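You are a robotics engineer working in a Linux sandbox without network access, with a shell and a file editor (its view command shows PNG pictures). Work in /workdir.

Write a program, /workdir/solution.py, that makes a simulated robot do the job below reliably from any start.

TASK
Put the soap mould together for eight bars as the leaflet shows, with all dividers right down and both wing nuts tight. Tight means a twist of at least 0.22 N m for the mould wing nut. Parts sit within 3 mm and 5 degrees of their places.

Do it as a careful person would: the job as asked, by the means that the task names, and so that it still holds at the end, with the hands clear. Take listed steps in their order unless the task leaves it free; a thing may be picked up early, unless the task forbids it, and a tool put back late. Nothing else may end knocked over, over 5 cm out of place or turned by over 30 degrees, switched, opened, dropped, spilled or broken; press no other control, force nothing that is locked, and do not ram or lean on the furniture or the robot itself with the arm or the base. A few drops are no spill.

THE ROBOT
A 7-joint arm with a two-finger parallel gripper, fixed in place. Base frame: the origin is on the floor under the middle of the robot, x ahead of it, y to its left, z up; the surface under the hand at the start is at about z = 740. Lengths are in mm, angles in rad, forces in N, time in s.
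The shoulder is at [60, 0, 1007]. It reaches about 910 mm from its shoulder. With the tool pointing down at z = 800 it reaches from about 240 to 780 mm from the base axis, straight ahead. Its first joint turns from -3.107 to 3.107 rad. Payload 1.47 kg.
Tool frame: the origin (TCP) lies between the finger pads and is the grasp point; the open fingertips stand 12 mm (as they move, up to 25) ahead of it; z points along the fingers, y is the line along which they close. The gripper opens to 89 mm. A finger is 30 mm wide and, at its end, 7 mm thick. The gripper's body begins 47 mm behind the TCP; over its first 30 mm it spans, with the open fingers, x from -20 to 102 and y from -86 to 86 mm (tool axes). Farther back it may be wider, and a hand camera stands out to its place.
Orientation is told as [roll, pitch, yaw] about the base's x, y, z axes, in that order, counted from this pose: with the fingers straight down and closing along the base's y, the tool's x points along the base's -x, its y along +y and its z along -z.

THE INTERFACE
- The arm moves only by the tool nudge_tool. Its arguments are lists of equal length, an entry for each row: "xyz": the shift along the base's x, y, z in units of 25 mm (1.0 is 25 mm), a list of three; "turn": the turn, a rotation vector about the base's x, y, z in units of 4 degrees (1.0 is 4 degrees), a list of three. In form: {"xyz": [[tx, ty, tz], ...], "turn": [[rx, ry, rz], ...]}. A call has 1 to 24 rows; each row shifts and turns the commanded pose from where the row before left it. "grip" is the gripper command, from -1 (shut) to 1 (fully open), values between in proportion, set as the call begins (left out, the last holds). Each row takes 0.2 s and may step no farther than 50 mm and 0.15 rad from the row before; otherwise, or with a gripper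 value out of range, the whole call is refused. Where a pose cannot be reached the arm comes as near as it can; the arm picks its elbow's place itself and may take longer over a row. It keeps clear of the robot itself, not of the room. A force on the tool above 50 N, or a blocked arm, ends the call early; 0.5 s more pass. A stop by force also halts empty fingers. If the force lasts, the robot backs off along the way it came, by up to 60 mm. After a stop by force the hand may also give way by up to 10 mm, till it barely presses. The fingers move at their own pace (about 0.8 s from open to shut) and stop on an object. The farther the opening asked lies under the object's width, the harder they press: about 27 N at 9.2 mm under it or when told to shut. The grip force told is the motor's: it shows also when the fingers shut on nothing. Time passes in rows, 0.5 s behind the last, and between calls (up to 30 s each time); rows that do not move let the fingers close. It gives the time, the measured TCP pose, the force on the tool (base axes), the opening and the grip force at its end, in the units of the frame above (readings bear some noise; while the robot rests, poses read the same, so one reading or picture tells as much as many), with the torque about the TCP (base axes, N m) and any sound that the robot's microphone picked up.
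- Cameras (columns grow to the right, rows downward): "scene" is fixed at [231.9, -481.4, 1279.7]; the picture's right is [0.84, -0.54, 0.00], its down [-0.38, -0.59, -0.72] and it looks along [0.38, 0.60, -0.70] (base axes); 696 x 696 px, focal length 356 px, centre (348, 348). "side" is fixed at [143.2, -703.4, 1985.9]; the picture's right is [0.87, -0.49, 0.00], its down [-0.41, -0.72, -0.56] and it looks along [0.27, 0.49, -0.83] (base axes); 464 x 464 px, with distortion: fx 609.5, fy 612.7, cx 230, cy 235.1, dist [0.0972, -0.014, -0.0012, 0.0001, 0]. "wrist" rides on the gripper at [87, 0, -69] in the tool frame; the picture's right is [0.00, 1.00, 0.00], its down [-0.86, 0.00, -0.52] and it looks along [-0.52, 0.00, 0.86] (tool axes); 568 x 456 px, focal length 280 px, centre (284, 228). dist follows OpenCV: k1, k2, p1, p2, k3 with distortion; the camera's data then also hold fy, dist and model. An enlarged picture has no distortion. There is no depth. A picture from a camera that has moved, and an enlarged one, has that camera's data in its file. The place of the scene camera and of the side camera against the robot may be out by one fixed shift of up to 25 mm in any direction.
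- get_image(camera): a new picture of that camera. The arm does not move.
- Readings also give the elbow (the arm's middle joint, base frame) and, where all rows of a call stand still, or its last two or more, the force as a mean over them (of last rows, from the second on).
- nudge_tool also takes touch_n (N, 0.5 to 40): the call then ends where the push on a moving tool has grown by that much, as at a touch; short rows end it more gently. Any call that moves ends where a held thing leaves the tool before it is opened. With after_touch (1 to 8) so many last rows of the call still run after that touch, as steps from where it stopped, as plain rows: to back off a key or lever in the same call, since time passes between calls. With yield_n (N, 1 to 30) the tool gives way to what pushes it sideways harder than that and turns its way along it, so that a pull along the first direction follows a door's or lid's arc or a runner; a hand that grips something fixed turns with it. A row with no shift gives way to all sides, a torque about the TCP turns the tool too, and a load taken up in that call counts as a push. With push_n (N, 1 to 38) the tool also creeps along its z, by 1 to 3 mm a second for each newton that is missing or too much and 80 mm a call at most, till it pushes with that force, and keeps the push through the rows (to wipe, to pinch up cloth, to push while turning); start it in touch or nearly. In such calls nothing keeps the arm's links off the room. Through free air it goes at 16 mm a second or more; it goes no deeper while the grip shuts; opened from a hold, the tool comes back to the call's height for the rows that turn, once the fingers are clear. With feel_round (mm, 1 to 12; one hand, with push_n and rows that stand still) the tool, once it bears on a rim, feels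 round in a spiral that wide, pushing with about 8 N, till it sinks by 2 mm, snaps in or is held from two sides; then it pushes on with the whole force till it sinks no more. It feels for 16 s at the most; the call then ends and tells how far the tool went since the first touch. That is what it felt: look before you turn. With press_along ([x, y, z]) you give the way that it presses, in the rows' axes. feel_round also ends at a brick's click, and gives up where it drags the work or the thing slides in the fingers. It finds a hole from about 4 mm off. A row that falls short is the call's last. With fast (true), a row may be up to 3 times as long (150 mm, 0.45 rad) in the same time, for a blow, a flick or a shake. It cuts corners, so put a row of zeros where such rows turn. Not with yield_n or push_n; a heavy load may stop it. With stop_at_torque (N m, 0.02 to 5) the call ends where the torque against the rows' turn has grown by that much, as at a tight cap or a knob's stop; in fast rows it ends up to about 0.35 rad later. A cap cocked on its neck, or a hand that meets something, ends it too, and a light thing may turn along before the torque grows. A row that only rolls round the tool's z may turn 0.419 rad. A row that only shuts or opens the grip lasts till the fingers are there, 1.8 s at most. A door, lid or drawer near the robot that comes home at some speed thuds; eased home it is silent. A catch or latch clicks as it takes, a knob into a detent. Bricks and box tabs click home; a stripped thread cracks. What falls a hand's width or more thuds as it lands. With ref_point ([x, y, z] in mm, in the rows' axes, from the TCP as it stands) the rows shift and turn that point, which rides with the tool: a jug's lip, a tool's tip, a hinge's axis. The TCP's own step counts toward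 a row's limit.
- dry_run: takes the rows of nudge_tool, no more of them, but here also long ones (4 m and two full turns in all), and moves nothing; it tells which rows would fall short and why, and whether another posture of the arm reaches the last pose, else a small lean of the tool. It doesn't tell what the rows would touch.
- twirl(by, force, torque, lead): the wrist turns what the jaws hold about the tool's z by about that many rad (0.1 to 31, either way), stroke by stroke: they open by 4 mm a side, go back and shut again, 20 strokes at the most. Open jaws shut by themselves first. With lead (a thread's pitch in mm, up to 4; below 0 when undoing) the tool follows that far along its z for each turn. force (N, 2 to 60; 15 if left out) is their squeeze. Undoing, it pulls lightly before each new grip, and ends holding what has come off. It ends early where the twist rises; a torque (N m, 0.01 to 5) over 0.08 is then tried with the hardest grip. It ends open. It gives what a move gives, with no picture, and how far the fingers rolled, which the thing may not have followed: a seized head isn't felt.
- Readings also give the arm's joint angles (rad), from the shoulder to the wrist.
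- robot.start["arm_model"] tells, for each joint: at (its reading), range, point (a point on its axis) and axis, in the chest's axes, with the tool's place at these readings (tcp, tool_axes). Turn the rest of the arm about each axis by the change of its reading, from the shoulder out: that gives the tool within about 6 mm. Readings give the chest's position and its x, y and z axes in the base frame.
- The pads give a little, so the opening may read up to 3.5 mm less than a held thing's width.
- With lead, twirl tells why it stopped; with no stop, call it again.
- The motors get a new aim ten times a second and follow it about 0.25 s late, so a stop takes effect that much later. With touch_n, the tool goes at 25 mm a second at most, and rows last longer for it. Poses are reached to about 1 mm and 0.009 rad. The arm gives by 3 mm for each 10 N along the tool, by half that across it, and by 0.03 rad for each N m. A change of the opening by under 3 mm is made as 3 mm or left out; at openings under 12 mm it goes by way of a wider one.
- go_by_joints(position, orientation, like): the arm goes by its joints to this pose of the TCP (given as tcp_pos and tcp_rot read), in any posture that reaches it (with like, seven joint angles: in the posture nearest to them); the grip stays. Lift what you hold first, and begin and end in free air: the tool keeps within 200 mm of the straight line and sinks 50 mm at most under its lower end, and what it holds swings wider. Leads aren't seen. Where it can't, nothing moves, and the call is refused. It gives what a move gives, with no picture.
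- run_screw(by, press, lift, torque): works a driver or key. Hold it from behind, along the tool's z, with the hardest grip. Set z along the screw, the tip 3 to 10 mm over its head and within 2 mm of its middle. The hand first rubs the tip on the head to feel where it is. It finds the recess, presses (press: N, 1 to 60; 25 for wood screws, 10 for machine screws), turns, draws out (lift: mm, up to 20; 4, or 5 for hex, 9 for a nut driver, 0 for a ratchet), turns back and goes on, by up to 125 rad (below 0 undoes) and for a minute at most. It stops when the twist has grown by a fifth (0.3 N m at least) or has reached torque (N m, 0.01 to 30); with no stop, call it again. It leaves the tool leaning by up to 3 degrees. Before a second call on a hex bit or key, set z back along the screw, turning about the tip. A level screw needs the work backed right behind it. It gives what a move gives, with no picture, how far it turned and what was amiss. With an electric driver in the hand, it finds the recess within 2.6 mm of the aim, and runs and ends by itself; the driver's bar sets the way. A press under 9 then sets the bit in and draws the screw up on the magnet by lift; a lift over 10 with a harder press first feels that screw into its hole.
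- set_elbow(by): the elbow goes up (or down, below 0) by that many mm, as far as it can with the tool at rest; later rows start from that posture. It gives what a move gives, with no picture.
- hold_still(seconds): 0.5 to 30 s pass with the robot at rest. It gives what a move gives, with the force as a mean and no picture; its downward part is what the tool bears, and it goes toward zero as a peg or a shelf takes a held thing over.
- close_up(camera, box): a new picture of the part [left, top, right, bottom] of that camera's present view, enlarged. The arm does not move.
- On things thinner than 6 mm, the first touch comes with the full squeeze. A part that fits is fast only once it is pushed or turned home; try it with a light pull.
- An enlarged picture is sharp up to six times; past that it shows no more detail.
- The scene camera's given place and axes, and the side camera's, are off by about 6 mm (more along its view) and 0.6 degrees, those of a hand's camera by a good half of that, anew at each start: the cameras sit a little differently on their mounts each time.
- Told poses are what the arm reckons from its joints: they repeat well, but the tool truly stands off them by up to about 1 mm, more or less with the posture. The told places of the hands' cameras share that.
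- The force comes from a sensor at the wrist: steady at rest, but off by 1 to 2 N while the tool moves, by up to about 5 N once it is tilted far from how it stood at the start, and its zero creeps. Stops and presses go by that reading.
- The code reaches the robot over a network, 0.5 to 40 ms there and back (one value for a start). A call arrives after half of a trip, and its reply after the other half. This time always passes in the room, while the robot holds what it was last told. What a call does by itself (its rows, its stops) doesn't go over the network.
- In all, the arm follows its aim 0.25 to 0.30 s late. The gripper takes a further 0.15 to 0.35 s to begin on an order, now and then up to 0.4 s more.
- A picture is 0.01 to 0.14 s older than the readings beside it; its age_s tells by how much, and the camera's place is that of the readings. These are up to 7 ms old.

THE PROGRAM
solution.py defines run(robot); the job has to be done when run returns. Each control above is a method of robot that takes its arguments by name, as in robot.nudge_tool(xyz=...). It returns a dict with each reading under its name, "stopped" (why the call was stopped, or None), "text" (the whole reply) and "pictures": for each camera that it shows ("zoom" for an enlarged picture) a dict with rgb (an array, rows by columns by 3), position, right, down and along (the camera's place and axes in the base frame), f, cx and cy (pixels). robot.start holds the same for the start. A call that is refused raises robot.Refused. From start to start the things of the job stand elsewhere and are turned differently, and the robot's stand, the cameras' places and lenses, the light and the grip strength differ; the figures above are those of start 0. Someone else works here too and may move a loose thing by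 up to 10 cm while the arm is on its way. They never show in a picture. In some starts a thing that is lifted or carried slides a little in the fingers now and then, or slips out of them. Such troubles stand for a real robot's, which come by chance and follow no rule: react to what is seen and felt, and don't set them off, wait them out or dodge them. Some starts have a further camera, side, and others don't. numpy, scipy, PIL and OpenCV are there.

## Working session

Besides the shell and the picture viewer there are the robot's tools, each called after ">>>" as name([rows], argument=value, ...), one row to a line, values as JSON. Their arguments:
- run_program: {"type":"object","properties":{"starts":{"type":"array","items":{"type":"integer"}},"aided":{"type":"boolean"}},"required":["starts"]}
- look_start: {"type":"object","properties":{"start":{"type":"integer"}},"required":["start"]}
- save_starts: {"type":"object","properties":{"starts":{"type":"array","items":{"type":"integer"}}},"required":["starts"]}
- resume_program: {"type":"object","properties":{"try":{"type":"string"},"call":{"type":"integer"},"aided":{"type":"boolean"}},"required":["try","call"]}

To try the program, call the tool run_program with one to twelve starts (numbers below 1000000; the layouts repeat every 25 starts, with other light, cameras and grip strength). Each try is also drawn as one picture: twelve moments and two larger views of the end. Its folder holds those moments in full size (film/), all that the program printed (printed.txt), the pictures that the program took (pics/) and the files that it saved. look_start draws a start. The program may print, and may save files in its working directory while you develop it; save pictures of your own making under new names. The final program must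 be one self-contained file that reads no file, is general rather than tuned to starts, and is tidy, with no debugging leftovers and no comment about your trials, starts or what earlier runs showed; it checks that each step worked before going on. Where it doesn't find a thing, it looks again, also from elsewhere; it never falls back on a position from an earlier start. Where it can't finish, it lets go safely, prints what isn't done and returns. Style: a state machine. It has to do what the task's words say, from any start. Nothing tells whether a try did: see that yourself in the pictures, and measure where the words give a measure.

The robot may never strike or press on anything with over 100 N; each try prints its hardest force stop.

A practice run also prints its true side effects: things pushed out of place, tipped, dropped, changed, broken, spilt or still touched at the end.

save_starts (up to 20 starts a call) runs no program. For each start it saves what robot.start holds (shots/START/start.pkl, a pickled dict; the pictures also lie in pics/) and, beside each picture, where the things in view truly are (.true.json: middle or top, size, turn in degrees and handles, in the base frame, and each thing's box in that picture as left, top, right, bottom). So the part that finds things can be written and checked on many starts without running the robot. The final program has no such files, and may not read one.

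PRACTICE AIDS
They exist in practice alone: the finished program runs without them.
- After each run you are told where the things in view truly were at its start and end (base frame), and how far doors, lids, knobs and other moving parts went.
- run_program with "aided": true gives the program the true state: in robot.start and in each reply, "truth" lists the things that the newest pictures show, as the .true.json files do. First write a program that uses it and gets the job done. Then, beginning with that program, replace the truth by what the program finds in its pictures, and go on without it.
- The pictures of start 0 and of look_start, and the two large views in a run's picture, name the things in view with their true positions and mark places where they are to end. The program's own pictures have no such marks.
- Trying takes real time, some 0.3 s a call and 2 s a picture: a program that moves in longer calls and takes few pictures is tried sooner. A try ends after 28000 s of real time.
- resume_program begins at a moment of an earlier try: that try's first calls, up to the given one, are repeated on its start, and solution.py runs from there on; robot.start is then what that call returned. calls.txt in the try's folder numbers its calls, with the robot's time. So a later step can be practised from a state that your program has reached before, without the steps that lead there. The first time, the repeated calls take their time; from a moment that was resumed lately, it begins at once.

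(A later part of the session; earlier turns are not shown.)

```bash
cd /workdir && ls && wc -l src/*.py dev/*.py && cat mk lg sv && cat src/a_geometry.py src/b_shapes.py
```

```text
__pycache__
dev
lg
mk
mont.py
pics
pk.py
runs
shots
show_truth.py
solution.py
src
start0
sv
tmp
    96 src/a_geometry.py
   147 src/b_shapes.py
   256 src/c_fit.py
   153 src/d_find.py
    89 src/d_nut.py
   198 src/e_arm.py
   227 src/f_plan.py
    80 src/f_plan_nut.py
   196 src/g_bench.py
   404 src/h_job.py
   103 dev/hooks.py
    11 dev/t1.py
    38 dev/t10.py
    15 dev/t11.py
     9 dev/t12.py
    29 dev/t13.py
     8 dev/t2.py
    13 dev/t3.py
    33 dev/t4.py
    12 dev/t5.py
    12 dev/t6.py
    14 dev/t7.py
    18 dev/t8.py
     9 dev/t9.py
    51 dev/util.py
     1 dev/x0.py
    19 dev/x1.py
    30 dev/x2.py
    23 dev/x3.py
    26 dev/x4.py
     5 dev/x5.py
    25 dev/x6.py
    17 dev/x7.py
    16 dev/x8.py
    73 dev/x_base.py
  2456 total
#!/bin/sh
cd /workdir; cat src/[a-y]_*.py dev/hooks.py "$@" > solution.py; python3 -m py_compile solution.py
#!/bin/sh
# lg RUN [from-pattern] : compact log
sed -e 's/stopped in row \([0-9]*\): the force on the tool changed.*/TOUCH\1/' -e "s/{'touch_n': /{t/" -e 's/  */ /g' -e 's/\[ /[/g' -e 's/ \]/]/g' -e 's/-0\. /0 /g' -e 's/ 0\. / 0 /g' $1/log.txt | cut -c1-${W:-260}
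#!/usr/bin/env python3
# sv cols scale run:view ...
exec(open('/workdir/dev/util.py').read())
ims=[];C={}
for a in sys.argv[3:]:
    r,i=a.split(':'); r=glob.glob('/workdir/runs/'+r)[0]
    if i=='end':
        im=cv2.imread(r+'/film.png')[600:,640:,::-1]; ims.append(im); continue
    if r not in C: C[r]=load_views(r)
    ims.append(show(C[r][int(i.rstrip('n'))],float(sys.argv[2]),not i.endswith('n')))
mont(ims,'/workdir/tmp/a.png',int(sys.argv[1]),sys.argv[3:])
"""Puts the eight-bar soap mould together, step by step as its leaflet shows.

Lengths are in mm, angles in rad, forces in N. A pose is a 4 x 4 matrix. The frame of a
board-like part has its origin in the middle of its top face, x along it and z up.
"""
import functools
import itertools
import math
from dataclasses import dataclass, replace

import cv2
import numpy as np
from scipy import ndimage, optimize
from scipy.spatial.transform import Rotation

DEG = math.pi / 180
EX, EY, EZ = np.eye(3)


# ---------------------------------------------------------------- poses

def rot(vector):
    return Rotation.from_rotvec(np.asarray(vector, float)).as_matrix()


def rot_vector(matrix):
    return Rotation.from_matrix(matrix).as_rotvec()


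def pose(position=(0, 0, 0), axes=None):
    result = np.eye(4)
    result[:3, 3] = position
    if axes is not None:
        result[:3, :3] = axes
    return result


def flat_pose(x, y, z, yaw=0.0):
    return pose((x, y, z), rot(EZ * yaw))


def shift(x=0.0, y=0.0, z=0.0):
    return pose((x, y, z))


def spin(vector):
    return pose(axes=rot(vector))


def inv(frame):
    return pose(-frame[:3, :3].T @ frame[:3, 3], frame[:3, :3].T)


def apply(frame, points):
    return np.asarray(points, float) @ frame[:3, :3].T + frame[:3, 3]


def yaw_of(frame):
    return math.atan2(frame[1, 0], frame[0, 0])


def wrap(angle, period=2 * math.pi):
    return (angle + period / 2) % period - period / 2


def norm(vector):
    return float(np.linalg.norm(vector))


def unit(vectors):
    vectors = np.asarray(vectors, float)
    return vectors / (np.linalg.norm(vectors, axis=-1, keepdims=True) + 1e-12)


def gap(one, other):
    """Distance and angle between two poses."""
    return norm(one[:3, 3] - other[:3, 3]), norm(rot_vector(one[:3, :3] @ other[:3, :3].T))


def blend(one, other, share):
    turn = rot_vector(other[:3, :3] @ one[:3, :3].T)
    return pose(one[:3, 3] + share * (other[:3, 3] - one[:3, 3]), rot(share * turn) @ one[:3, :3])


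def box(x0, x1, y0, y1, z0, z1):
    return np.sort(np.array([[x0, y0, z0], [x1, y1, z1]], float), axis=0)


def grown(solids, margin):
    return solids + np.array([[-margin], [margin]])


def corners(bounds):
    return np.array(list(itertools.product(*bounds.T)))


# ---------------------------------------------------------------- shapes of the parts

class Shape:
    """A board with box-shaped cut-outs: its solid boxes and points along its outer edges."""

    def __init__(self, name, colour, size, cuts=(), extras=(), top=0.0):
        self.name, self.colour, self.size = name, colour, np.array(size, float)
        length, width, height = size
        self.bounds = box(-length / 2, length / 2, -width / 2, width / 2, top - height, top)
        self.solids = [self.bounds]
        for cut in cuts:
            self.solids = [rest for solid in self.solids for rest in self._without(solid, cut)]
        self._sample_edges()
        self.middle = self.bounds.mean(axis=0)
        self.solids = np.array(self.solids + list(extras))
        self.hull = np.array([self.bounds] + list(extras))

    @staticmethod
    def _without(solid, cut):
        if np.any(cut[0] >= solid[1]) or np.any(cut[1] <= solid[0]):
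            return [solid]
        pieces, core = [], solid.copy()
        for axis, end in itertools.product((2, 1, 0), (0, 1)):
            if core[0, axis] < cut[end, axis] < core[1, axis]:
                piece = core.copy()
                piece[1 - end, axis] = core[end, axis] = cut[end, axis]
                pieces.append(piece)
        return pieces

    def _filled(self, point):
        return any(np.all(point > solid[0]) and np.all(point < solid[1]) for solid in self.solids)

    def _sample_edges(self):
        """Edge points with their direction, the normals of both faces and the length they stand for."""
        marks = [np.unique([solid[:, axis] for solid in self.solids]) for axis in range(3)]
        samples = []
        for along, first, second in ((0, 1, 2), (1, 2, 0), (2, 0, 1)):
            way, one, two = np.eye(3)[[along, first, second]]
            for p, q in itertools.product(marks[first], marks[second]):
                for start, stop in zip(marks[along], marks[along][1:]):
                    middle = way * (start + stop) / 2 + one * p + two * q
                    filled = [(a, b) for a in (-1, 1) for b in (-1, 1)
                              if self._filled(middle + 0.01 * (a * one + b * two))]
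                    if len(filled) != 1 or stop - start < 3:
                        continue
                    span = stop - start - 2.4
                    count = max(3, int(span / 3))
                    for offset in (np.arange(count) + 0.5) / count - 0.5:
                        samples.append((middle + way * span * offset, way,
                                        -filled[0][0] * one, -filled[0][1] * two))
        self.points, self.ways, self.face_a, self.face_b = map(np.array, zip(*samples))

    def add_hole(self, radius):
        """Adds the rim of a round hole in the middle of the top face."""
        angles = np.linspace(0, 2 * math.pi, 20, endpoint=False)
        out = np.c_[np.cos(angles), np.sin(angles), 0 * angles]
        self.points = np.r_[self.points, radius * out]
        self.ways = np.r_[self.ways, np.cross(EZ, out)]
        self.face_a = np.r_[self.face_a, np.tile(EZ, (len(out), 1))]
        self.face_b = np.r_[self.face_b, -out]
        return self


TABLE_Z = 740.0
BASE_HEIGHT = 21.0
GROOVE_Y, GROOVE_DEPTH = 67.0, 6.0
WALL_HEIGHT = 50.0
END_X = 107.8
CROSS_X = (-52.0, 0.0, 52.0)
STUD_X, STUD_HEIGHT = 122.0, 72.0
BAR_THICKNESS = 12.0

BASE = Shape("base", "dull wood", (292, 184, BASE_HEIGHT),
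             [box(-134.6, 134.6, y - 7.6, y + 7.6, -GROOVE_DEPTH, 1) for y in (-GROOVE_Y, GROOVE_Y)],
             [box(x - 3, x + 3, -3, 3, 0, STUD_HEIGHT) for x in (-STUD_X, STUD_X)])
SIDE = Shape("long side", "wood", (268, 14, 56),
             [box(x - 6.6, x + 6.6, 2, 8, -57, 1) for x in (-END_X, END_X)]
             + [box(x - 2.6, x + 2.6, 2, 8, -57, 1) for x in CROSS_X])
END = Shape("short end", "wood", (129, 12, 50), [box(-2.6, 2.6, 2, 7, -51, 1)])
LONG_DIVIDER = Shape("long divider", "white", (210, 4, 50),
                     [box(x - 2.6, x + 2.6, -3, 3, -25.5, 1) for x in CROSS_X])
CROSS_DIVIDER = Shape("cross divider", "white", (129, 4, 50), [box(-2.6, 2.6, -3, 3, -51, -24.5)])
BAR = Shape("clamp bar", "teal", (172, 24, 20),
            [box(-75, 75, -13, 13, -21, -BAR_THICKNESS)]).add_hole(3.9)
HUB_RADIUS, HUB_HEIGHT, WING_SPAN, TIP_HEIGHT = 7.8, 9.5, 34.0, 13.2
NUT = Shape("wing nut", "brass", (WING_SPAN, 2 * HUB_RADIUS, 18.6), top=18.6)
WING_OUTLINE = ((6, 2.4), (12.1, 4.1), (17, 11), (17, 15.4), (14, 18.6), (10.2, 17.6), (5.8, 9.6))
NUT_PIECES = [np.array([(HUB_RADIUS * math.cos(a), HUB_RADIUS * math.sin(a), z)
                        for a in np.arange(0, 360, 15) * DEG for z in (0, HUB_HEIGHT)])] + [
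    np.array([(side * x, y, z) for x, z in WING_OUTLINE for y in (-1.4, 1.4)]) for side in (-1, 1)]
LEAFLET = Shape("leaflet", "white", (430, 60, 10), extras=[box(-215, 215, 30, 275, -30, 0)])
LEAFLET_SLOPE = 62 * DEG
RACK_FLOOR, PEG_HEIGHT, RACK_SIDE_SLOT, RACK_PEG_ROW = 6.0, 18.0, 50.0, 79.0
LONG_RACK = Shape("rack", "red", (180, 140, RACK_FLOOR), extras=[
    box(x - 7, x + 7, -70, 70, 0, PEG_HEIGHT) for x in (-RACK_PEG_ROW, RACK_PEG_ROW)])
SHORT_RACK = Shape("rack", "red", (100, 212, RACK_FLOOR), extras=[
    box(x - 7, x + 7, -106, 106, 0, PEG_HEIGHT) for x in (-40, 40)])


DIVIDERS = (LONG_DIVIDER, CROSS_DIVIDER)


def turned_over(shape, axis, angle=math.pi):
    """A turn of the shape about an axis through its middle."""
    return shift(*shape.middle) @ spin(axis * angle) @ shift(*-shape.middle)


def symmetries(shape):
    """The turns that leave a board looking the same."""
    return np.eye(4), turned_over(shape, EY if shape in (SIDE, END) else EZ)


@dataclass(eq=False)
class Body:
    """A thing and its pose: in the room, on the body that carries it, or in the tool frame while it is held."""
    shape: Shape
    pose: np.ndarray
    held: bool = False
    carrier: "Body" = None

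    @property
    def frame(self):
        return self.carrier.frame @ self.pose if self.carrier else self.pose

    @property
    def middle(self):
        return apply(self.frame, self.shape.middle)


def fingertip_reach(opening):
    """How far the fingertips stand ahead of the TCP; the fingers swing on links."""
    return math.sqrt(55 ** 2 - (opening / 2 - 9.5) ** 2) - 30.0


def finger_boxes(opening):
    """Fingers and their links in the tool frame."""
    tip, half = fingertip_reach(opening), opening / 2
    pieces = ((15.5, 7, 0, 39), (9, 13, 9, 39), (15, 19, 39, 52), (13, 35, 50, 62), (13, 51, 59, 95))
    return np.array([box(-x, x, side * half, side * (half + y), tip - z0, tip - z1)
                     for side in (-1, 1) for x, y, z0, z1 in pieces])


HAND_BOXES = np.array([box(-25, 25, -52, 52, -90, -47), box(-37, 37, -52, 52, -150, -90),
                       box(-56, -30, -16, 16, -117, -80), box(37, 80, -6, 6, -125, -90),
                       box(74, 108, -15, 15, -97, -64), box(-42, 42, -52, 52, -300, -150)])
```

```bash
cd /workdir && cat src/c_fit.py src/d_find.py
```

```text
# ---------------------------------------------------------------- pictures and edge fitting

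KEY_CHANNEL = {"wood": (1.0, 0.2, -0.35), "dull wood": (1.3, 0.0, -0.8), "white": (0.2, 0.3, 0.5),
               "teal": (-1.2, 0.9, 0.7)}
EDGE_GLOW = 0.8


def ramp(values, zero, one):
    return np.clip((values - zero) / (one - zero), 0, 1)


class View:
    """One picture of the wrist camera, with the pose of the tool."""

    def __init__(self, picture, tool, opening):
        self.f, self.cx, self.cy = picture["f"], picture["cx"], picture["cy"]
        rgb = np.asarray(picture["rgb"], np.float32)
        if picture.get("dist") is not None:
            given = np.array([[self.f, 0, self.cx - 0.5], [0, picture.get("fy", self.f), self.cy - 0.5], [0, 0, 1]])
            ideal = given.copy()
            ideal[1, 1] = self.f
            rgb = cv2.undistort(rgb, given, np.array(picture["dist"], float), None, ideal)
        self.rgb = rgb
        self.height, self.width = rgb.shape[:2]
        self.tool, self.opening = tool, opening
        self._keys = {}

    def key(self, colour):
        """The picture in the one channel that shows a part's lit face best."""
        if colour not in self._keys:
            self._keys[colour] = cv2.GaussianBlur(self.rgb @ np.float32(KEY_CHANNEL[colour]), (0, 0), 0.7)
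        return self._keys[colour]

    def grey(self):
        """The commonest dull colour, which from above is that of the table."""
        colours = self.rgb[::3, ::3].reshape(-1, 3)
        total = colours.sum(axis=1)
        dull = colours[(np.ptp(colours, axis=1) < 0.12 * total) & (total > 150) & (total < 570)]
        return np.median(dull, axis=0) if len(dull) else np.float32((110, 110, 110))

    def likeness(self, colour):
        """From 0 to 1, how well each pixel fits a part's colour."""
        red, green, blue = np.moveaxis(cv2.GaussianBlur(self.rgb, (0, 0), 0.6) / self.grey(), -1, 0)
        total = red + green + blue + 0.1
        warm, yellow = (red - green) / total, (green - blue) / total
        if colour == "white":
            return ramp(total, 3.8, 4.7) * ramp(np.abs(warm + yellow), 0.1, 0.06)
        if colour == "teal":
            return ramp(warm, -0.03, -0.06) * ramp(yellow, 0.02, 0)
        if colour == "brass":
            return ramp(yellow - 0.5 * np.abs(warm), 0.1, 0.14) * ramp(total, 0.8, 1.4)
        return ramp(yellow, 0.02, 0.045) * ramp(warm, 0, 0.02) * ramp(yellow - 0.55 * warm, 0, 0.015)

    def pixels(self, in_camera):
        depth = np.maximum(in_camera[..., 2:], 1e-3)
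        return self.f * in_camera[..., :2] / depth + (self.cx - 0.5, self.cy - 0.5)

    def inside(self, pixels, margin=0):
        return np.all((pixels > margin) & (pixels < (self.width - 1 - margin, self.height - 1 - margin)), axis=-1)

    def frame_of(self, body):
        return self.tool @ body.pose if body.held else body.frame


def first_hit(starts, rays, frame, solids):
    """After how many of its own lengths each ray meets one of the boxes, which are given in `frame`."""
    starts, rays = apply(inv(frame), starts)[..., None, None, :], (rays @ frame[:3, :3])[..., None, None, :]
    cuts = (solids - starts) / np.where(np.abs(rays) < 1e-9, 1e-9, rays)
    enter, leave = cuts.min(axis=-2).max(axis=-1), cuts.max(axis=-2).min(axis=-1)
    return np.where((enter < leave) & (leave > 0), enter, np.inf).min(axis=-1)


def hidden(points, eye, frame, solids):
    return first_hit(eye, points - eye, frame, solids) < 1


def sample(image, pixels):
    pixels = np.float32(pixels)
    return cv2.remap(image, pixels[..., 0], pixels[..., 1], cv2.INTER_LINEAR, borderMode=cv2.BORDER_REPLICATE)


def nudged(frame, change):
    return frame @ pose(change[:3], rot(change[3:]))


def change_between(frame, other):
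    step = inv(frame) @ other
    return np.r_[step[:3, 3], rot_vector(step[:3, :3])]


def slack(x, y, z, roll, pitch, yaw):
    """How far a pose may be off along and round its own axes (mm and degrees)."""
    return np.array([x, y, z, roll * DEG, pitch * DEG, yaw * DEG])


@dataclass
class Match:
    """How many of a body's edge points were in sight and how many were found; `ends` counts the crosswise ones."""
    seen: int = 0
    found: float = 0.0
    ends: float = 0.0

    @property
    def share(self):
        return self.found / max(self.seen, 1)

    @property
    def merit(self):
        return 2 * self.found - self.seen + 2 * self.ends

    @property
    def convincing(self):
        return self.seen > 15 and self.share > 0.7


class Eye:
    """The wrist camera: fits the edges of known shapes to its pictures."""

    def __init__(self, picture, tool):
        axes = np.array([picture["right"], picture["down"], picture["along"]], float).T
        self.mount = inv(tool) @ pose(picture["position"], Rotation.from_matrix(axes).as_matrix())

    def camera(self, view):
        return view.tool @ self.mount

    def project(self, view, points):
        return view.pixels(apply(inv(self.camera(view)), points))

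    def rays(self, view, pixels):
        """The rays through the pixels, each reaching 1 mm along the camera's view."""
        plane = (np.asarray(pixels, float) - (view.cx - 0.5, view.cy - 0.5)) / view.f
        return np.concatenate([plane, np.ones(plane.shape[:-1] + (1,))], axis=-1) @ self.camera(view)[:3, :3].T

    def on_level(self, view, pixels, z):
        """Where the rays through the pixels meet the height z."""
        eye, rays = self.camera(view)[:3, 3], self.rays(view, pixels)
        return eye + rays * (z - eye[2]) / rays[..., 2:]

    def edges_in_sight(self, view, camera, body, others):
        """Edge points of the body's upward faces that the camera sees, and the way out of the face there."""
        frame, shape = view.frame_of(body), body.shape
        axes, eye = frame[:3, :3], camera[:3, 3]
        a_is_up = shape.face_a @ axes[2] > shape.face_b @ axes[2]
        lit = np.where(a_is_up[:, None], shape.face_a, shape.face_b) @ axes.T
        out = np.where(a_is_up[:, None], shape.face_b, shape.face_a) @ axes.T
        points = apply(frame, shape.points)
        level = np.abs(np.sum(lit * (points - apply(frame, shape.middle)), axis=1))
        outermost = level > np.abs(lit @ axes) @ shape.size / 2 - 0.1
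        keep = (lit[:, 2] > 0.42) & outermost & (np.sum(lit * unit(eye - points), axis=1) > 0.15)
        in_camera = apply(inv(camera), points)
        keep &= (in_camera[:, 2] > 20) & view.inside(view.pixels(in_camera), 4)
        index = np.flatnonzero(keep)
        blockers = [(view.frame_of(other), other.shape.solids) for other in others if other is not body]
        blockers.append((view.tool, finger_boxes(view.opening) + box(-1, 1, -0.3, 0.3, -1, 1)))
        for step in (-1.0, 1.2):
            for blocker in blockers + [(frame, shape.solids)]:
                if len(index):
                    index = index[~hidden(points[index] + 0.3 * lit[index] + step * out[index], eye, *blocker)]
        return points[index], shape.ways[index] @ axes.T, out[index]

    def measure(self, view, camera, body, others, reach):
        """Looks across each edge, `reach` mm to either side, for the step from the lit face to its surroundings."""
        points, ways, out = self.edges_in_sight(view, camera, body, others)
        if not len(points):
            return None
        to_camera = inv(camera)
        in_camera = apply(to_camera, points)
        pixels = view.pixels(in_camera)
        along = unit(view.pixels(apply(to_camera, points + 0.5 * ways)) - pixels)
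        across = along[:, ::-1] * (1, -1)
        outward = np.sum(across * (view.pixels(apply(to_camera, points + 0.5 * out)) - pixels), axis=1)
        across *= np.sign(outward)[:, None]
        scale = view.f / in_camera[:, 2]
        span = np.maximum(reach * scale, 2.0)
        steps = np.arange(-math.ceil(span.max()) - 2, math.ceil(span.max()) + 2.1, 0.5)
        line = pixels[:, None] + across[:, None] * steps[None, :, None]
        image = view.key(body.shape.colour)
        profile = sum(sample(image, line + along[:, None] * side) for side in (-0.8, 0, 0.8)) / 3
        fall = np.zeros_like(profile)
        fall[:, 2:-2] = (profile[:, :-4] - profile[:, 4:]) / 2
        peak = (fall >= np.roll(fall, 1, 1)) & (fall > np.roll(fall, -1, 1)) & (np.abs(steps) <= span[:, None])
        merit = np.where(peak, np.sqrt(np.maximum(fall, 0)) * np.exp(-0.5 * (steps / span[:, None]) ** 2), 0)
        best = np.clip(merit.argmax(axis=1), 1, len(steps) - 2)
        before, at, after = (fall[np.arange(len(best)), best + k] for k in (-1, 0, 1))
        offset = steps[best] + 0.25 * (before - after) / np.minimum(before - 2 * at + after, -1e-6)
        strength = np.where(merit.max(axis=1) > 0, np.clip((at - 1.5) / 5, 0, 1), 0)
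        slope = np.c_[across, -np.sum(across * in_camera[:, :2], axis=1) / in_camera[:, 2]] * scale[:, None]
        crosswise = np.abs(ways @ view.frame_of(body)[:3, 0]) < 0.5
        return (points, in_camera, slope, 2 * np.abs(outward),
                (np.where(strength > 0, offset, 0), strength, scale, crosswise))

    def fit(self, views, free, others=(), reaches=(3, 1.5, 0.8, 0.6), mount_slack=None):
        """Moves the bodies in `free` (each with its slack) onto their edges in the views.

        With `mount_slack` the camera's seat on the hand is fitted too. Gives a Match for each body.
        """
        bodies = list(free)
        everything = bodies + [body for body in others if body not in free]
        first_view = len(bodies) + 1
        drift = slack(0.25, 0.25, 0.25, 0.03, 0.03, 0.03) if len(views) > 1 else np.full(6, 1e-6)
        slacks = np.concatenate([free[body] for body in bodies]
                                + [np.full(6, 1e-6) if mount_slack is None else mount_slack] + [drift] * len(views))
        priors = [body.pose.copy() for body in bodies] + [self.mount.copy()] + [np.eye(4)] * len(views)
        state = [frame.copy() for frame in priors]
        matches = {}
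        for reach in reaches:
            samples = []
            for v, view in enumerate(views):
                camera = view.tool @ state[len(bodies)] @ state[first_view + v]
                for b, body in enumerate(bodies):
                    measured = self.measure(view, camera, body, everything, reach)
                    if measured is None:
                        continue
                    points, in_camera, slope, widening, readings = measured
                    by_camera = -np.c_[slope, np.cross(in_camera, slope)]
                    row = np.zeros((len(points), len(state), 6))
                    for mover in {body, body.carrier} & set(bodies):
                        frame = view.frame_of(mover)
                        in_body = slope @ camera[:3, :3].T @ frame[:3, :3]
                        row[:, bodies.index(mover)] = np.c_[in_body, np.cross(apply(inv(frame), points), in_body)]
                    row[:, len(bodies)] = by_camera
                    row[:, first_view + v] = 0 if body.held else by_camera
                    glow = np.outer(EDGE_GLOW * np.hypot(1, 0.4 * widening), np.eye(len(bodies))[b])
                    samples.append((np.c_[row.reshape(len(points), -1) * slacks, glow],
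                                    np.full(len(points), b), *readings))
            if not samples:
                return {body: Match() for body in bodies}
            rows, owners, offsets, weights, scales, crosswise = map(np.concatenate, zip(*samples))
            so_far = np.concatenate([change_between(*pair) for pair in zip(priors, state)]) / slacks
            so_far, noise, rest = np.r_[so_far, np.zeros(len(bodies))], np.hypot(0.35, 0.15 * scales), offsets
            for tolerance in (1.0, 0.7, 0.5, 0.35, 0.25, 0.25):
                limit = np.maximum(tolerance * reach * scales, 1.2 * noise)
                weight = weights / (1 + (rest / limit) ** 2) ** 2 / (2 * noise) ** 2
                step = np.linalg.solve(rows.T @ (rows * weight[:, None]) + np.eye(len(so_far)),
                                       rows.T @ (weight * offsets) - so_far)
                rest = offsets - rows @ step
            changes = (step[:len(slacks)] * slacks).reshape(-1, 6)
            state = [nudged(frame, change) for frame, change in zip(state, changes)]
            found = ramp(weights, 0, 0.4) * (np.abs(rest) < 2.5 * noise)
            for b, body in enumerate(bodies):
                body.pose, own = state[b], owners == b
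                matches[body] = Match(int(own.sum()), found[own].sum(), found[own & crosswise].sum())
        if mount_slack is not None:
            self.mount = state[len(bodies)]
        return matches

    def best_fit(self, views, body, starts, freedom, others, reaches):
        """Fits the body from each of several poses and leaves it at the one that matches best."""
        trials = []
        for start in starts:
            body.pose = start
            trials.append((self.fit(views, {body: freedom}, others, reaches)[body], body.pose))
        match, body.pose = max(trials, key=lambda trial: trial[0].merit)
        return match


# ---------------------------------------------------------------- finding things on the table

HALF_TURN = spin(EZ * math.pi)


def outline_mask(eye, view, frame, solids, grow=0):
    """The pixels that the boxes cover."""
    mask = np.zeros((view.height, view.width), np.uint8)
    to_camera = inv(eye.camera(view)) @ frame
    for solid in grown(solids, grow):
        points = apply(to_camera, corners(solid))
        if points[:, 2].max() > 10:
            points[:, 2] = np.maximum(points[:, 2], 10)
            cv2.fillConvexPoly(mask, cv2.convexHull(np.int32(np.round(view.pixels(points)))), 1)
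    return mask > 0


def skin(solids, spacing=16.0):
    """Points over the faces of the boxes."""
    points = []
    for low, high in solids:
        grid = np.array(list(itertools.product(*(np.linspace(a, b, math.ceil((b - a) / spacing) + 1)
                                                 for a, b in zip(low, high)))))
        points.append(grid[np.any((grid == low) | (grid == high), axis=1)])
    return np.concatenate(points)


class Relief:
    """The height of the known things over a grid on the table."""
    CELL, ORIGIN, CELLS = 3.0, np.array([0.0, -900.0]), (400, 600)

    def __init__(self, bodies, grow=0.0):
        self.heights = np.full(self.CELLS, TABLE_Z)
        for body in bodies:
            for solid in grown(body.shape.hull, grow):
                low, high = np.sort(self.cell_of(apply(body.frame, corners(solid))), axis=0)[[0, -1]]
                window = tuple(slice(first, last + 1) for first, last in zip(low, high))
                places = self.ORIGIN + self.CELL * np.moveaxis(np.mgrid[window], 0, -1)
                tops = 2000 - first_hit(np.dstack([places, np.full(places.shape[:2], 2000)]), -EZ, body.frame, solid[None])
                self.heights[window] = np.maximum(self.heights[window], tops)

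    def cell_of(self, points):
        return np.clip(np.int32((points[..., :2] - self.ORIGIN) / self.CELL + 0.5), 0, np.subtract(self.CELLS, 1))

    def under(self, points):
        cells = self.cell_of(points)
        return self.heights[cells[..., 0], cells[..., 1]]


@dataclass
class Attitude:
    """A way to rest: the turn that brings a face up, that face's heights, and the span of its roll, pitch and yaw."""
    face: np.ndarray
    heights: tuple
    spans: tuple = (0.0, 0.0, math.pi)
    angles: tuple = (0.0, 0.0, 0.0)


class Search:
    """Looks in several views for a part's upper face: a rectangle of its colour, brighter than what is round it."""

    def __init__(self, eye, views, known):
        self.eye, self.views, self.known = eye, views, []
        self.random = np.random.default_rng(len(known))
        self.depths = [np.where(outline_mask(eye, view, view.tool, np.r_[finger_boxes(view.opening), HAND_BOXES[:1]], 3),
                                0, 3000).astype(np.float32) for view in views]
        self.covers = [np.full(depth.shape, "", "U5") for depth in self.depths]
        self.add(*known)

    def add(self, *bodies):
        """Takes bodies as known: they hide what is behind them and account for their own colour."""
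        self.known += bodies
        self.relief = Relief(self.known, -1.0)
        for body, (view, depth, cover) in itertools.product(bodies, zip(self.views, self.depths, self.covers)):
            rows, columns = np.nonzero(outline_mask(self.eye, view, body.frame, body.shape.hull, 3))
            start, rays = self.eye.camera(view)[:3, 3], self.eye.rays(view, np.c_[columns, rows])
            depth[rows, columns] = np.minimum(depth[rows, columns], first_hit(start, rays, body.frame, body.shape.hull))
            cover[rows, columns] = body.shape.colour.split()[-1]

    def layers(self, colour):
        """For each view: the key channel, the colour's likeness, its part that is not accounted for, and depth."""
        for view, depth, cover in zip(self.views, self.depths, self.covers):
            like = view.likeness(colour)
            key = view.key(colour) / view.grey().mean() if colour in KEY_CHANNEL else like
            yield np.float32(np.dstack([key, like, like * (cover != colour.split()[-1]), depth]))

    def readings(self, layers, points):
        """What each view's layers hold at a table of points, and which of these the view shows."""
        for view, layer in zip(self.views, layers):
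            to_camera = np.float32(inv(self.eye.camera(view)))
            in_camera = (points.reshape(-1, 3) @ to_camera[:3, :3].T + to_camera[:3, 3]).reshape(points.shape)
            values = cv2.remap(layer, np.float32(view.pixels(in_camera)), None, cv2.INTER_LINEAR)
            yield values, in_camera[..., 2] < values[..., 3] + 4

    def presence(self, layers, points, own_colour=0.0):
        """How surely the views show the colour at the points, counting less where known things have it."""
        total, count = 0.0, 0.5
        for values, shown in self.readings(layers, points):
            total, count = total + shown * (values[..., 2] + own_colour * (values[..., 1] - values[..., 2])), count + shown
        return total / count

    def scores(self, layers, size, centres, axes, blur):
        """How well rectangles with these centres and axes fit; `blur` is how far their edges may be off."""
        spread = np.linspace(-0.44, 0.44, 6)
        rim = np.array([(x, side / 2, 0) for side in (-1, 1) for x in spread]
                       + [(side / 2, y, 0) for side in (-1, 1) for y in (-0.25, 0.25)])
        out = np.trunc(2 * rim)
        local = np.r_[rim * size - out * np.minimum(blur, size / 2), rim * size + out * (blur + 0.7)]
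        points = np.float32(centres[:, None] + local @ np.swapaxes(axes, 1, 2))
        total, count = 0.0, 0.5
        for values, shown in self.readings(layers, points):
            (inside, outside), shown = np.split(values, 2, axis=1), np.logical_and(*np.split(shown, 2, axis=1))
            step = np.clip(5 * (inside[..., 0] - outside[..., 0]), -0.5, 1)
            total = total + shown * (inside[..., 1] * (0.6 * step + 0.3) + 0.4 * inside[..., 2] - 0.3)
            count = count + shown
        spine = points[:, :len(rim)] - 0.8 * size[2] * axes[:, None, :, 2]
        sunk = np.mean(np.clip((self.relief.under(spine) - spine[..., 2] - 3) / 6, 0, 1), axis=1)
        return (total / count) @ np.r_[np.full(12, 0.7 / 12), np.full(4, 0.3 / 4)] - 0.5 * sunk

    def rectangles(self, shape, attitude, area):
        """The likeliest poses of the shape in this attitude, with their scores."""
        layers, random = list(self.layers(shape.colour)), self.random
        size = np.abs(attitude.face @ shape.size)
        spans = np.array(attitude.spans)
        places = np.float32(random.uniform(np.r_[area[0], attitude.heights[0]], np.r_[area[1], attitude.heights[1]],
                                           (600, 600, 3)))
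        odds = (self.presence(layers, places, 0.5) ** 4).ravel() + 1e-9
        centres = places.reshape(-1, 3)[random.choice(odds.size, 20000, p=odds / odds.sum(dtype=float))]
        angles = random.uniform(-spans, spans, centres.shape) * random.random((len(centres), 1)) ** (1, 1, 0)
        for blur, count in ((5, 400), (5, 300), (4, 300), (4, 200), (3, 200), (3, 100), (2, 100), (2, 100), (1.5, 40)):
            axes = Rotation.from_euler("xyz", angles + attitude.angles).as_matrix()
            scores = self.scores(layers, size, centres, axes, blur)
            order = np.argsort(-scores)
            niches = np.round(np.c_[centres / (4 * blur), wrap(angles[:, 2], math.pi) / 0.15])[order]
            best = order[np.sort(np.unique(niches, axis=0, return_index=True)[1])[:count]]
            results = [(scores[k], pose(centres[k], axes[k])) for k in best]
            parents = np.repeat(best, 4000 // len(best))
            stride = blur * random.random((len(parents), 1)) * (np.diff(parents, prepend=-1) == 0)[:, None]
            moves = random.normal(size=(len(parents), 3)) * stride * (4, 1, 2)
            centres = centres[parents] + np.einsum("nij,nj->ni", axes[parents], moves)
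            centres[:, 2] = np.clip(centres[:, 2], *attitude.heights)
            angles = angles[parents] + random.normal(size=(len(parents), 3)) * stride * (5, 4, 2) / size[[1, 0, 0]]
            angles[:, :2] = np.clip(angles[:, :2], -spans[:2], spans[:2])
        to_shape = shift(z=-size[2] / 2) @ pose(axes=attitude.face) @ shift(*-shape.middle)
        return [(score, frame @ to_shape) for score, frame in results]

    def brass_spots(self, area):
        """Places where the views agree on brass that lies on top of the known things, the surest first."""
        places = np.moveaxis(np.mgrid[area[0][0]:area[1][0]:3, area[0][1]:area[1][1]:3, :1], 0, -1)[:, :, 0]
        places[..., 2] = self.relief.under(places) + NUT.middle[2]
        amount = cv2.GaussianBlur(np.float32(self.presence(list(self.layers("brass")), np.float32(places))), (0, 0), 2.5)
        peaks = (amount == ndimage.maximum_filter(amount, 15)) & (amount > 0.05)
        return sorted(zip(amount[peaks], places[peaks]), key=lambda spot: -spot[0])
```

```bash
cd /workdir && cat src/d_nut.py src/e_arm.py
```

```text
# ---------------------------------------------------------------- the wing nuts in pictures

LYING = spin(EX * math.pi / 2)


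def brass(view, grey):
    """From 0 to 1, how surely each pixel is brass; `grey` is the table's colour in this light."""
    red, green, blue = np.moveaxis(cv2.GaussianBlur(view.rgb, (0, 0), 1.0) * (grey.mean() / grey), -1, 0)
    return np.clip(((green - blue) / (red + green + blue + 30) - 0.05) / 0.05, 0, 1)


def set_down(frame, level):
    """The nut's pose, raised or lowered until it rests on the level."""
    return shift(z=level - apply(frame, np.concatenate(NUT_PIECES))[:, 2].min()) @ frame


class NutOutline:
    """Compares the outline of a nut at some pose with the brass in a few enlarged views."""
    SHRINK = 6

    def __init__(self, eye, views, grey, others):
        self.eye, self.views, self.targets, self.valid = eye, views, [], []
        for view in views:
            covered = outline_mask(eye, view, view.tool, finger_boxes(view.opening + 0.6))
            for body in others:
                if "wood" in body.shape.colour:
                    covered |= outline_mask(eye, view, body.frame, body.shape.bounds[None], 1) & ~np.any(
                        [outline_mask(eye, view, bar.frame, bar.shape.bounds[None], -1.5)
                         for bar in others if bar.shape is BAR] + [np.zeros_like(covered)], axis=0)
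            metal = brass(view, grey)
            glare = (metal < 0.9) & (view.rgb[..., 1] > 215)
            self.valid.append(np.float32(~covered & ~glare))
            self.targets.append(self.coarse(metal * self.valid[-1]))

    def coarse(self, image):
        small = cv2.resize(image, None, fx=1 / self.SHRINK, fy=1 / self.SHRINK, interpolation=cv2.INTER_AREA)
        return cv2.GaussianBlur(small, (0, 0), 1.0)

    def drawn(self, nut):
        for view, valid in zip(self.views, self.valid):
            image = np.zeros(valid.shape, np.uint8)
            for piece in NUT_PIECES:
                pixels = self.eye.project(view, apply(view.frame_of(nut), piece)).clip(-4000, 4000)
                cv2.fillConvexPoly(image, cv2.convexHull(np.int32(np.round(16 * pixels))), 255, cv2.LINE_AA, 4)
            yield self.coarse(image * valid / 255)

    def agreement(self, nut):
        """The share that the drawn outline and the brass next to it have in common."""
        common = either = 1e-6
        for image, target in zip(self.drawn(nut), self.targets):
            target = target * cv2.dilate(np.uint8(image > 0.3), np.ones((13, 13), np.uint8))
            common, either = common + np.minimum(image, target).sum(), either + np.maximum(image, target).sum()
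        return common / either * (either > 30)

    def fit(self, nut, freedom, level=None):
        """Moves the nut onto the brass, within `freedom`; with `level` it stays at rest on that height."""
        start = nut.pose @ shift(*NUT.middle)

        def errors(change):
            nut.pose = nudged(start, change * freedom) @ shift(*-NUT.middle)
            if level is not None:
                nut.pose = set_down(nut.pose, level)
            return np.concatenate([0.5 * change] + [(image - target).ravel()
                                                    for image, target in zip(self.drawn(nut), self.targets)])

        def slopes(change):
            steps = np.diag(np.minimum(slack(0.25, 0.25, 0.25, 1.5, 1.5, 1.5) / freedom, 1))
            return np.array([(errors(change + step) - errors(change - step)) / (2 * step.sum()) for step in steps]).T

        errors(optimize.least_squares(errors, np.zeros(6), slopes, xtol=0.01, ftol=0.002, max_nfev=14).x)
        return self.agreement(nut)

    def search(self, nut, level):
        """Tries the nut lying and standing, turned every way, at the brass nearest to its last known place."""
        labels, count = ndimage.label(self.targets[0] > 0.5)
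        blobs = [np.argwhere(labels == k + 1) for k in range(count)]
        places = [self.eye.on_level(self.views[0], (blob.mean(axis=0)[::-1] + 0.5) * self.SHRINK, level + 8)
                  for blob in blobs if len(blob) > 25]
        if not places:
            return 0.0
        place = min(places, key=lambda point: norm(point - apply(nut.pose, NUT.middle)))
        trials = [Body(NUT, set_down(flat_pose(*place, yaw) @ attitude @ shift(*-NUT.middle), level))
                  for attitude, sweep in ((LYING, 360), (np.eye(4), 180)) for yaw in np.arange(0, sweep, 20) * DEG]
        trials = sorted(trials, key=self.agreement)[-3:]
        shares = [self.fit(trial, slack(4, 4, 4, 6, 12, 12), level) for trial in trials]
        nut.pose = trials[int(np.argmax(shares))].pose
        return max(shares)


# ---------------------------------------------------------------- the arm

DOWN = np.diag([-1.0, 1.0, -1.0])
FULL_OPENING = 88.8
CAMERA_TILT = 31.1 * DEG


def tool_axes(yaw, pitch=0.0, roll=0.0):
    """Fingers down with the camera's side towards `yaw`; a positive pitch swings the fingertips that way."""
    return rot(EZ * (yaw + math.pi)) @ DOWN @ rot(EY * pitch) @ rot(EX * roll)


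class Trouble(Exception):
    """A step did not go as planned."""


class Slipped(Trouble):
    """The held thing has left the fingers."""


class Arm:
    """Moves the tool along rows and keeps the newest readings."""

    def __init__(self, robot):
        self.robot = robot
        self.holding = False
        self.read(robot.start)
        self.aim = self.tool.copy()
        model = robot.start["arm_model"]
        chest = np.array(robot.start["chest position"], float)
        self.zero, self.limits = np.array(model["at"]), np.array(model["range"])
        self.pivots, self.hinges = np.array(model["point"]) + chest, unit(model["axis"])
        self.zero_tool = pose(np.array(model["tcp"]) + chest,
                              Rotation.from_matrix(np.array(model["tool_axes"]).T).as_matrix())
        self.shoulder, elbow, wrist = self.pivots[[1, 3, 5]]
        self.length = norm(elbow - self.shoulder) + norm(wrist - elbow)
        in_tool = apply(inv(self.zero_tool), wrist)
        self.wrist_back, self.wrist_aside = -in_tool[2], norm(in_tool[:2])

    def read(self, reply):
        self.tool = pose(reply["tcp_pos"], Rotation.from_euler("xyz", reply["tcp_rot"]).as_matrix() @ DOWN)
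        self.opening, self.joints = reply["opening"], np.array(reply["joint angles"])
        self.force, self.torque = np.array(reply["force"]), np.array(reply["wrist_torque"])
        self.text, self.stopped = reply["text"], reply["stopped"]

    # -- what the arm can do

    def spare_reach(self, tool):
        """By how much the arm is short of being stretched, or of being folded up, at this pose."""
        fingers = tool[:3, 2]
        to_wrist = tool[:3, 3] - self.wrist_back * fingers - self.shoulder
        along = to_wrist @ fingers
        stretch = math.hypot(along, norm(to_wrist - along * fingers) - self.wrist_aside)
        to_camera = apply(tool, HAND_BOXES[4].mean(axis=0)) - self.shoulder
        return min(self.length - stretch, stretch - 140, norm(to_wrist[:2]) - 160, norm(to_camera[:2]) - 150)

    def bearing(self, point):
        return math.atan2(point[1] - self.shoulder[1], point[0] - self.shoulder[0])

    def heading(self, tool):
        """The hand's turn against the arm: 0 with the camera on the outer side; the wrist cannot pass pi."""
        upright = tool[:3, :3] @ tool_axes(self.bearing(tool[:3, 3])).T
        return math.atan2(upright[1, 0] - upright[0, 1], upright[0, 0] + upright[1, 1])

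    def forward(self, joints):
        frame, pivots, hinges = np.eye(4), [], []
        for pivot, hinge, angle in zip(self.pivots, self.hinges, joints - self.zero):
            pivots.append(apply(frame, pivot))
            hinges.append(frame[:3, :3] @ hinge)
            frame = frame @ shift(*pivot) @ spin(hinge * angle) @ shift(*-pivot)
        return frame @ self.zero_tool, np.array(pivots), np.array(hinges)

    def easy_posture(self, tool):
        """Joint angles for the pose, with the elbow up over the line from shoulder to hand."""
        joints = np.array([self.bearing(tool[:3, 3]), 0.1, 0, 1.9, 0, 1.2, -self.heading(tool)])
        freedom = np.array([1, 1, 0.15, 1, 1, 1, 1])
        for _ in range(60):
            reached, pivots, hinges = self.forward(joints)
            error = np.r_[tool[:3, 3] - reached[:3, 3], 300 * rot_vector(tool[:3, :3] @ reached[:3, :3].T)]
            if norm(error) < 0.5:
                break
            slope = np.r_[np.cross(hinges, reached[:3, 3] - pivots).T, 300 * hinges.T] * freedom
            step = freedom * (slope.T @ np.linalg.solve(slope @ slope.T + 50 * np.eye(6), error))
            joints = np.clip(joints + step * min(1, 0.4 / np.abs(step).max()), *self.limits.T)
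        return joints

    # -- moving

    @staticmethod
    def rows(start, poses):
        pairs = list(zip([start] + poses, poses))
        return {"xyz": [((b[:3, 3] - a[:3, 3]) / 25).tolist() for a, b in pairs],
                "turn": [(rot_vector(b[:3, :3] @ a[:3, :3].T) / (4 * DEG)).tolist() for a, b in pairs]}

    def follow(self, poses, **options):
        """Sends one row for each pose. Gives False where the way was ended early."""
        for first in range(0, len(poses), 24):
            start, part = self.aim, poses[first:first + 24]
            self.read(self.robot.nudge_tool(**self.rows(start, part), **options))
            self.aim = part[-1].copy()
            if self.stopped:
                on_way = [blend(a, b, s) for a, b in zip([start] + part, part) for s in np.linspace(0, 1, 21)]
                nearest = min(on_way, key=lambda frame: np.dot(gap(frame, self.tool), (1, 100)))
                self.aim = nearest if np.dot(gap(nearest, self.tool), (1, 100)) < 3 else self.tool.copy()
            if self.holding and self.opening < 1.2:
                raise Slipped("the fingers have shut on nothing")
            if self.stopped:
                return False
        return True

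    def between(self, start, target, step=40.0, turn=0.12):
        distance, angle = gap(start, target)
        count = max(1, math.ceil(max(distance / step, angle / turn)))
        return [blend(start, target, (k + 1) / count) for k in range(count)]

    def line(self, *targets, step=40.0, turn=0.12, **options):
        poses = []
        for start, target in zip((self.aim,) + targets, targets):
            poses += self.between(start, target, step, turn)
        return self.follow(poses, **options)

    def polar(self, tool):
        """Bearing, distance and height of a pose, the hand's heading and its lean."""
        bearing, heading = self.bearing(tool[:3, 3]), self.heading(tool)
        lean = rot_vector(tool_axes(bearing + heading).T @ tool[:3, :3])
        return np.r_[bearing, norm(tool[:2, 3] - self.shoulder[:2]), tool[2, 3], heading, lean]

    def from_polar(self, values):
        bearing, distance, height, heading = values[:4]
        position = self.shoulder[:2] + distance * np.array([math.cos(bearing), math.sin(bearing)])
        return pose(np.r_[position, height], tool_axes(bearing + heading) @ rot(values[4:]))

    def aloft(self, tool, height):
        """The pose raised to the height, and drawn in as far as the arm's reach asks."""
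        values = self.polar(tool)
        values[2] = max(values[2], height)
        while self.spare_reach(self.from_polar(values)) < 6 and values[1] > 500:
            values[1] -= 2
        return values

    def route(self, target, height, distances):
        """A way up to the height, round the shoulder within these distances, and out again to over the target."""
        first, last = self.aloft(self.aim, height), self.aloft(target, height)
        stations = [first, last]
        if abs(first[0] - last[0]) > 0.15 or abs(first[3] - last[3]) > 0.3:
            stations[1:1] = first.copy(), last.copy()
            for station in stations[1:3]:
                station[1] = np.clip(station[1], *distances)
        way = [self.from_polar(first)]
        for start, stop in zip(stations, stations[1:]):
            count = math.ceil(np.max(np.abs(stop - start) / (0.07, 40, 40, 0.12, 0.1, 0.1, 0.1)))
            way += [self.from_polar(start + (stop - start) * (k + 1) / count) for k in range(count)]
        return way

    def travel(self, way, target):
        if not self.line(*way, step=48, turn=0.145):
            raise Trouble("the way was blocked: " + self.stopped)
        if abs(self.joints[2]) > 0.3 and target[2, 2] < -0.8:
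            self.read(self.robot.set_elbow(by=100))
        if not self.line(target, step=20):
            raise Trouble("the way down was blocked: " + self.stopped)

    def settle(self, target, tolerance=0.4):
        """Goes to the pose and takes out what the readings show to be left over, sideways."""
        aim = target
        for _ in range(3):
            self.line(aim)
            error = target[:3, 3] - self.tool[:3, 3]
            if norm(error[:2]) < tolerance:
                break
            aim = shift(*np.clip(0.6 * error, -0.5, 0.5)) @ aim

    def lower(self, depth, force, step=1.0):
        """Goes straight down until it touches with this force; tells whether it did."""
        return not self.line(shift(z=-depth) @ self.aim, step=step, touch_n=force)

    def jump(self, target):
        """Goes by the joints, into the easy posture."""
        orientation = Rotation.from_matrix(target[:3, :3] @ DOWN).as_euler("xyz")
        self.read(self.robot.go_by_joints(position=target[:3, 3].tolist(), orientation=orientation.tolist(),
                                          like=self.easy_posture(target).tolist()))
        self.aim = self.tool.copy() if self.stopped else target.copy()

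    def grip(self, opening):
        self.follow([self.aim], grip=float(np.clip(2 * opening / FULL_OPENING - 1, -1, 1)))

    def rest(self, seconds=0.5):
        self.read(self.robot.hold_still(seconds=seconds))

    def look(self, window=None):
        """A picture of the wrist camera, or an enlarged one of a window of it."""
        if window is None:
            picture = self.robot.get_image(camera="wrist")["pictures"]["wrist"]
        else:
            picture = self.robot.close_up(camera="wrist", box=[int(edge) for edge in window])["pictures"]["zoom"]
        return View(picture, self.tool.copy(), self.opening)
```

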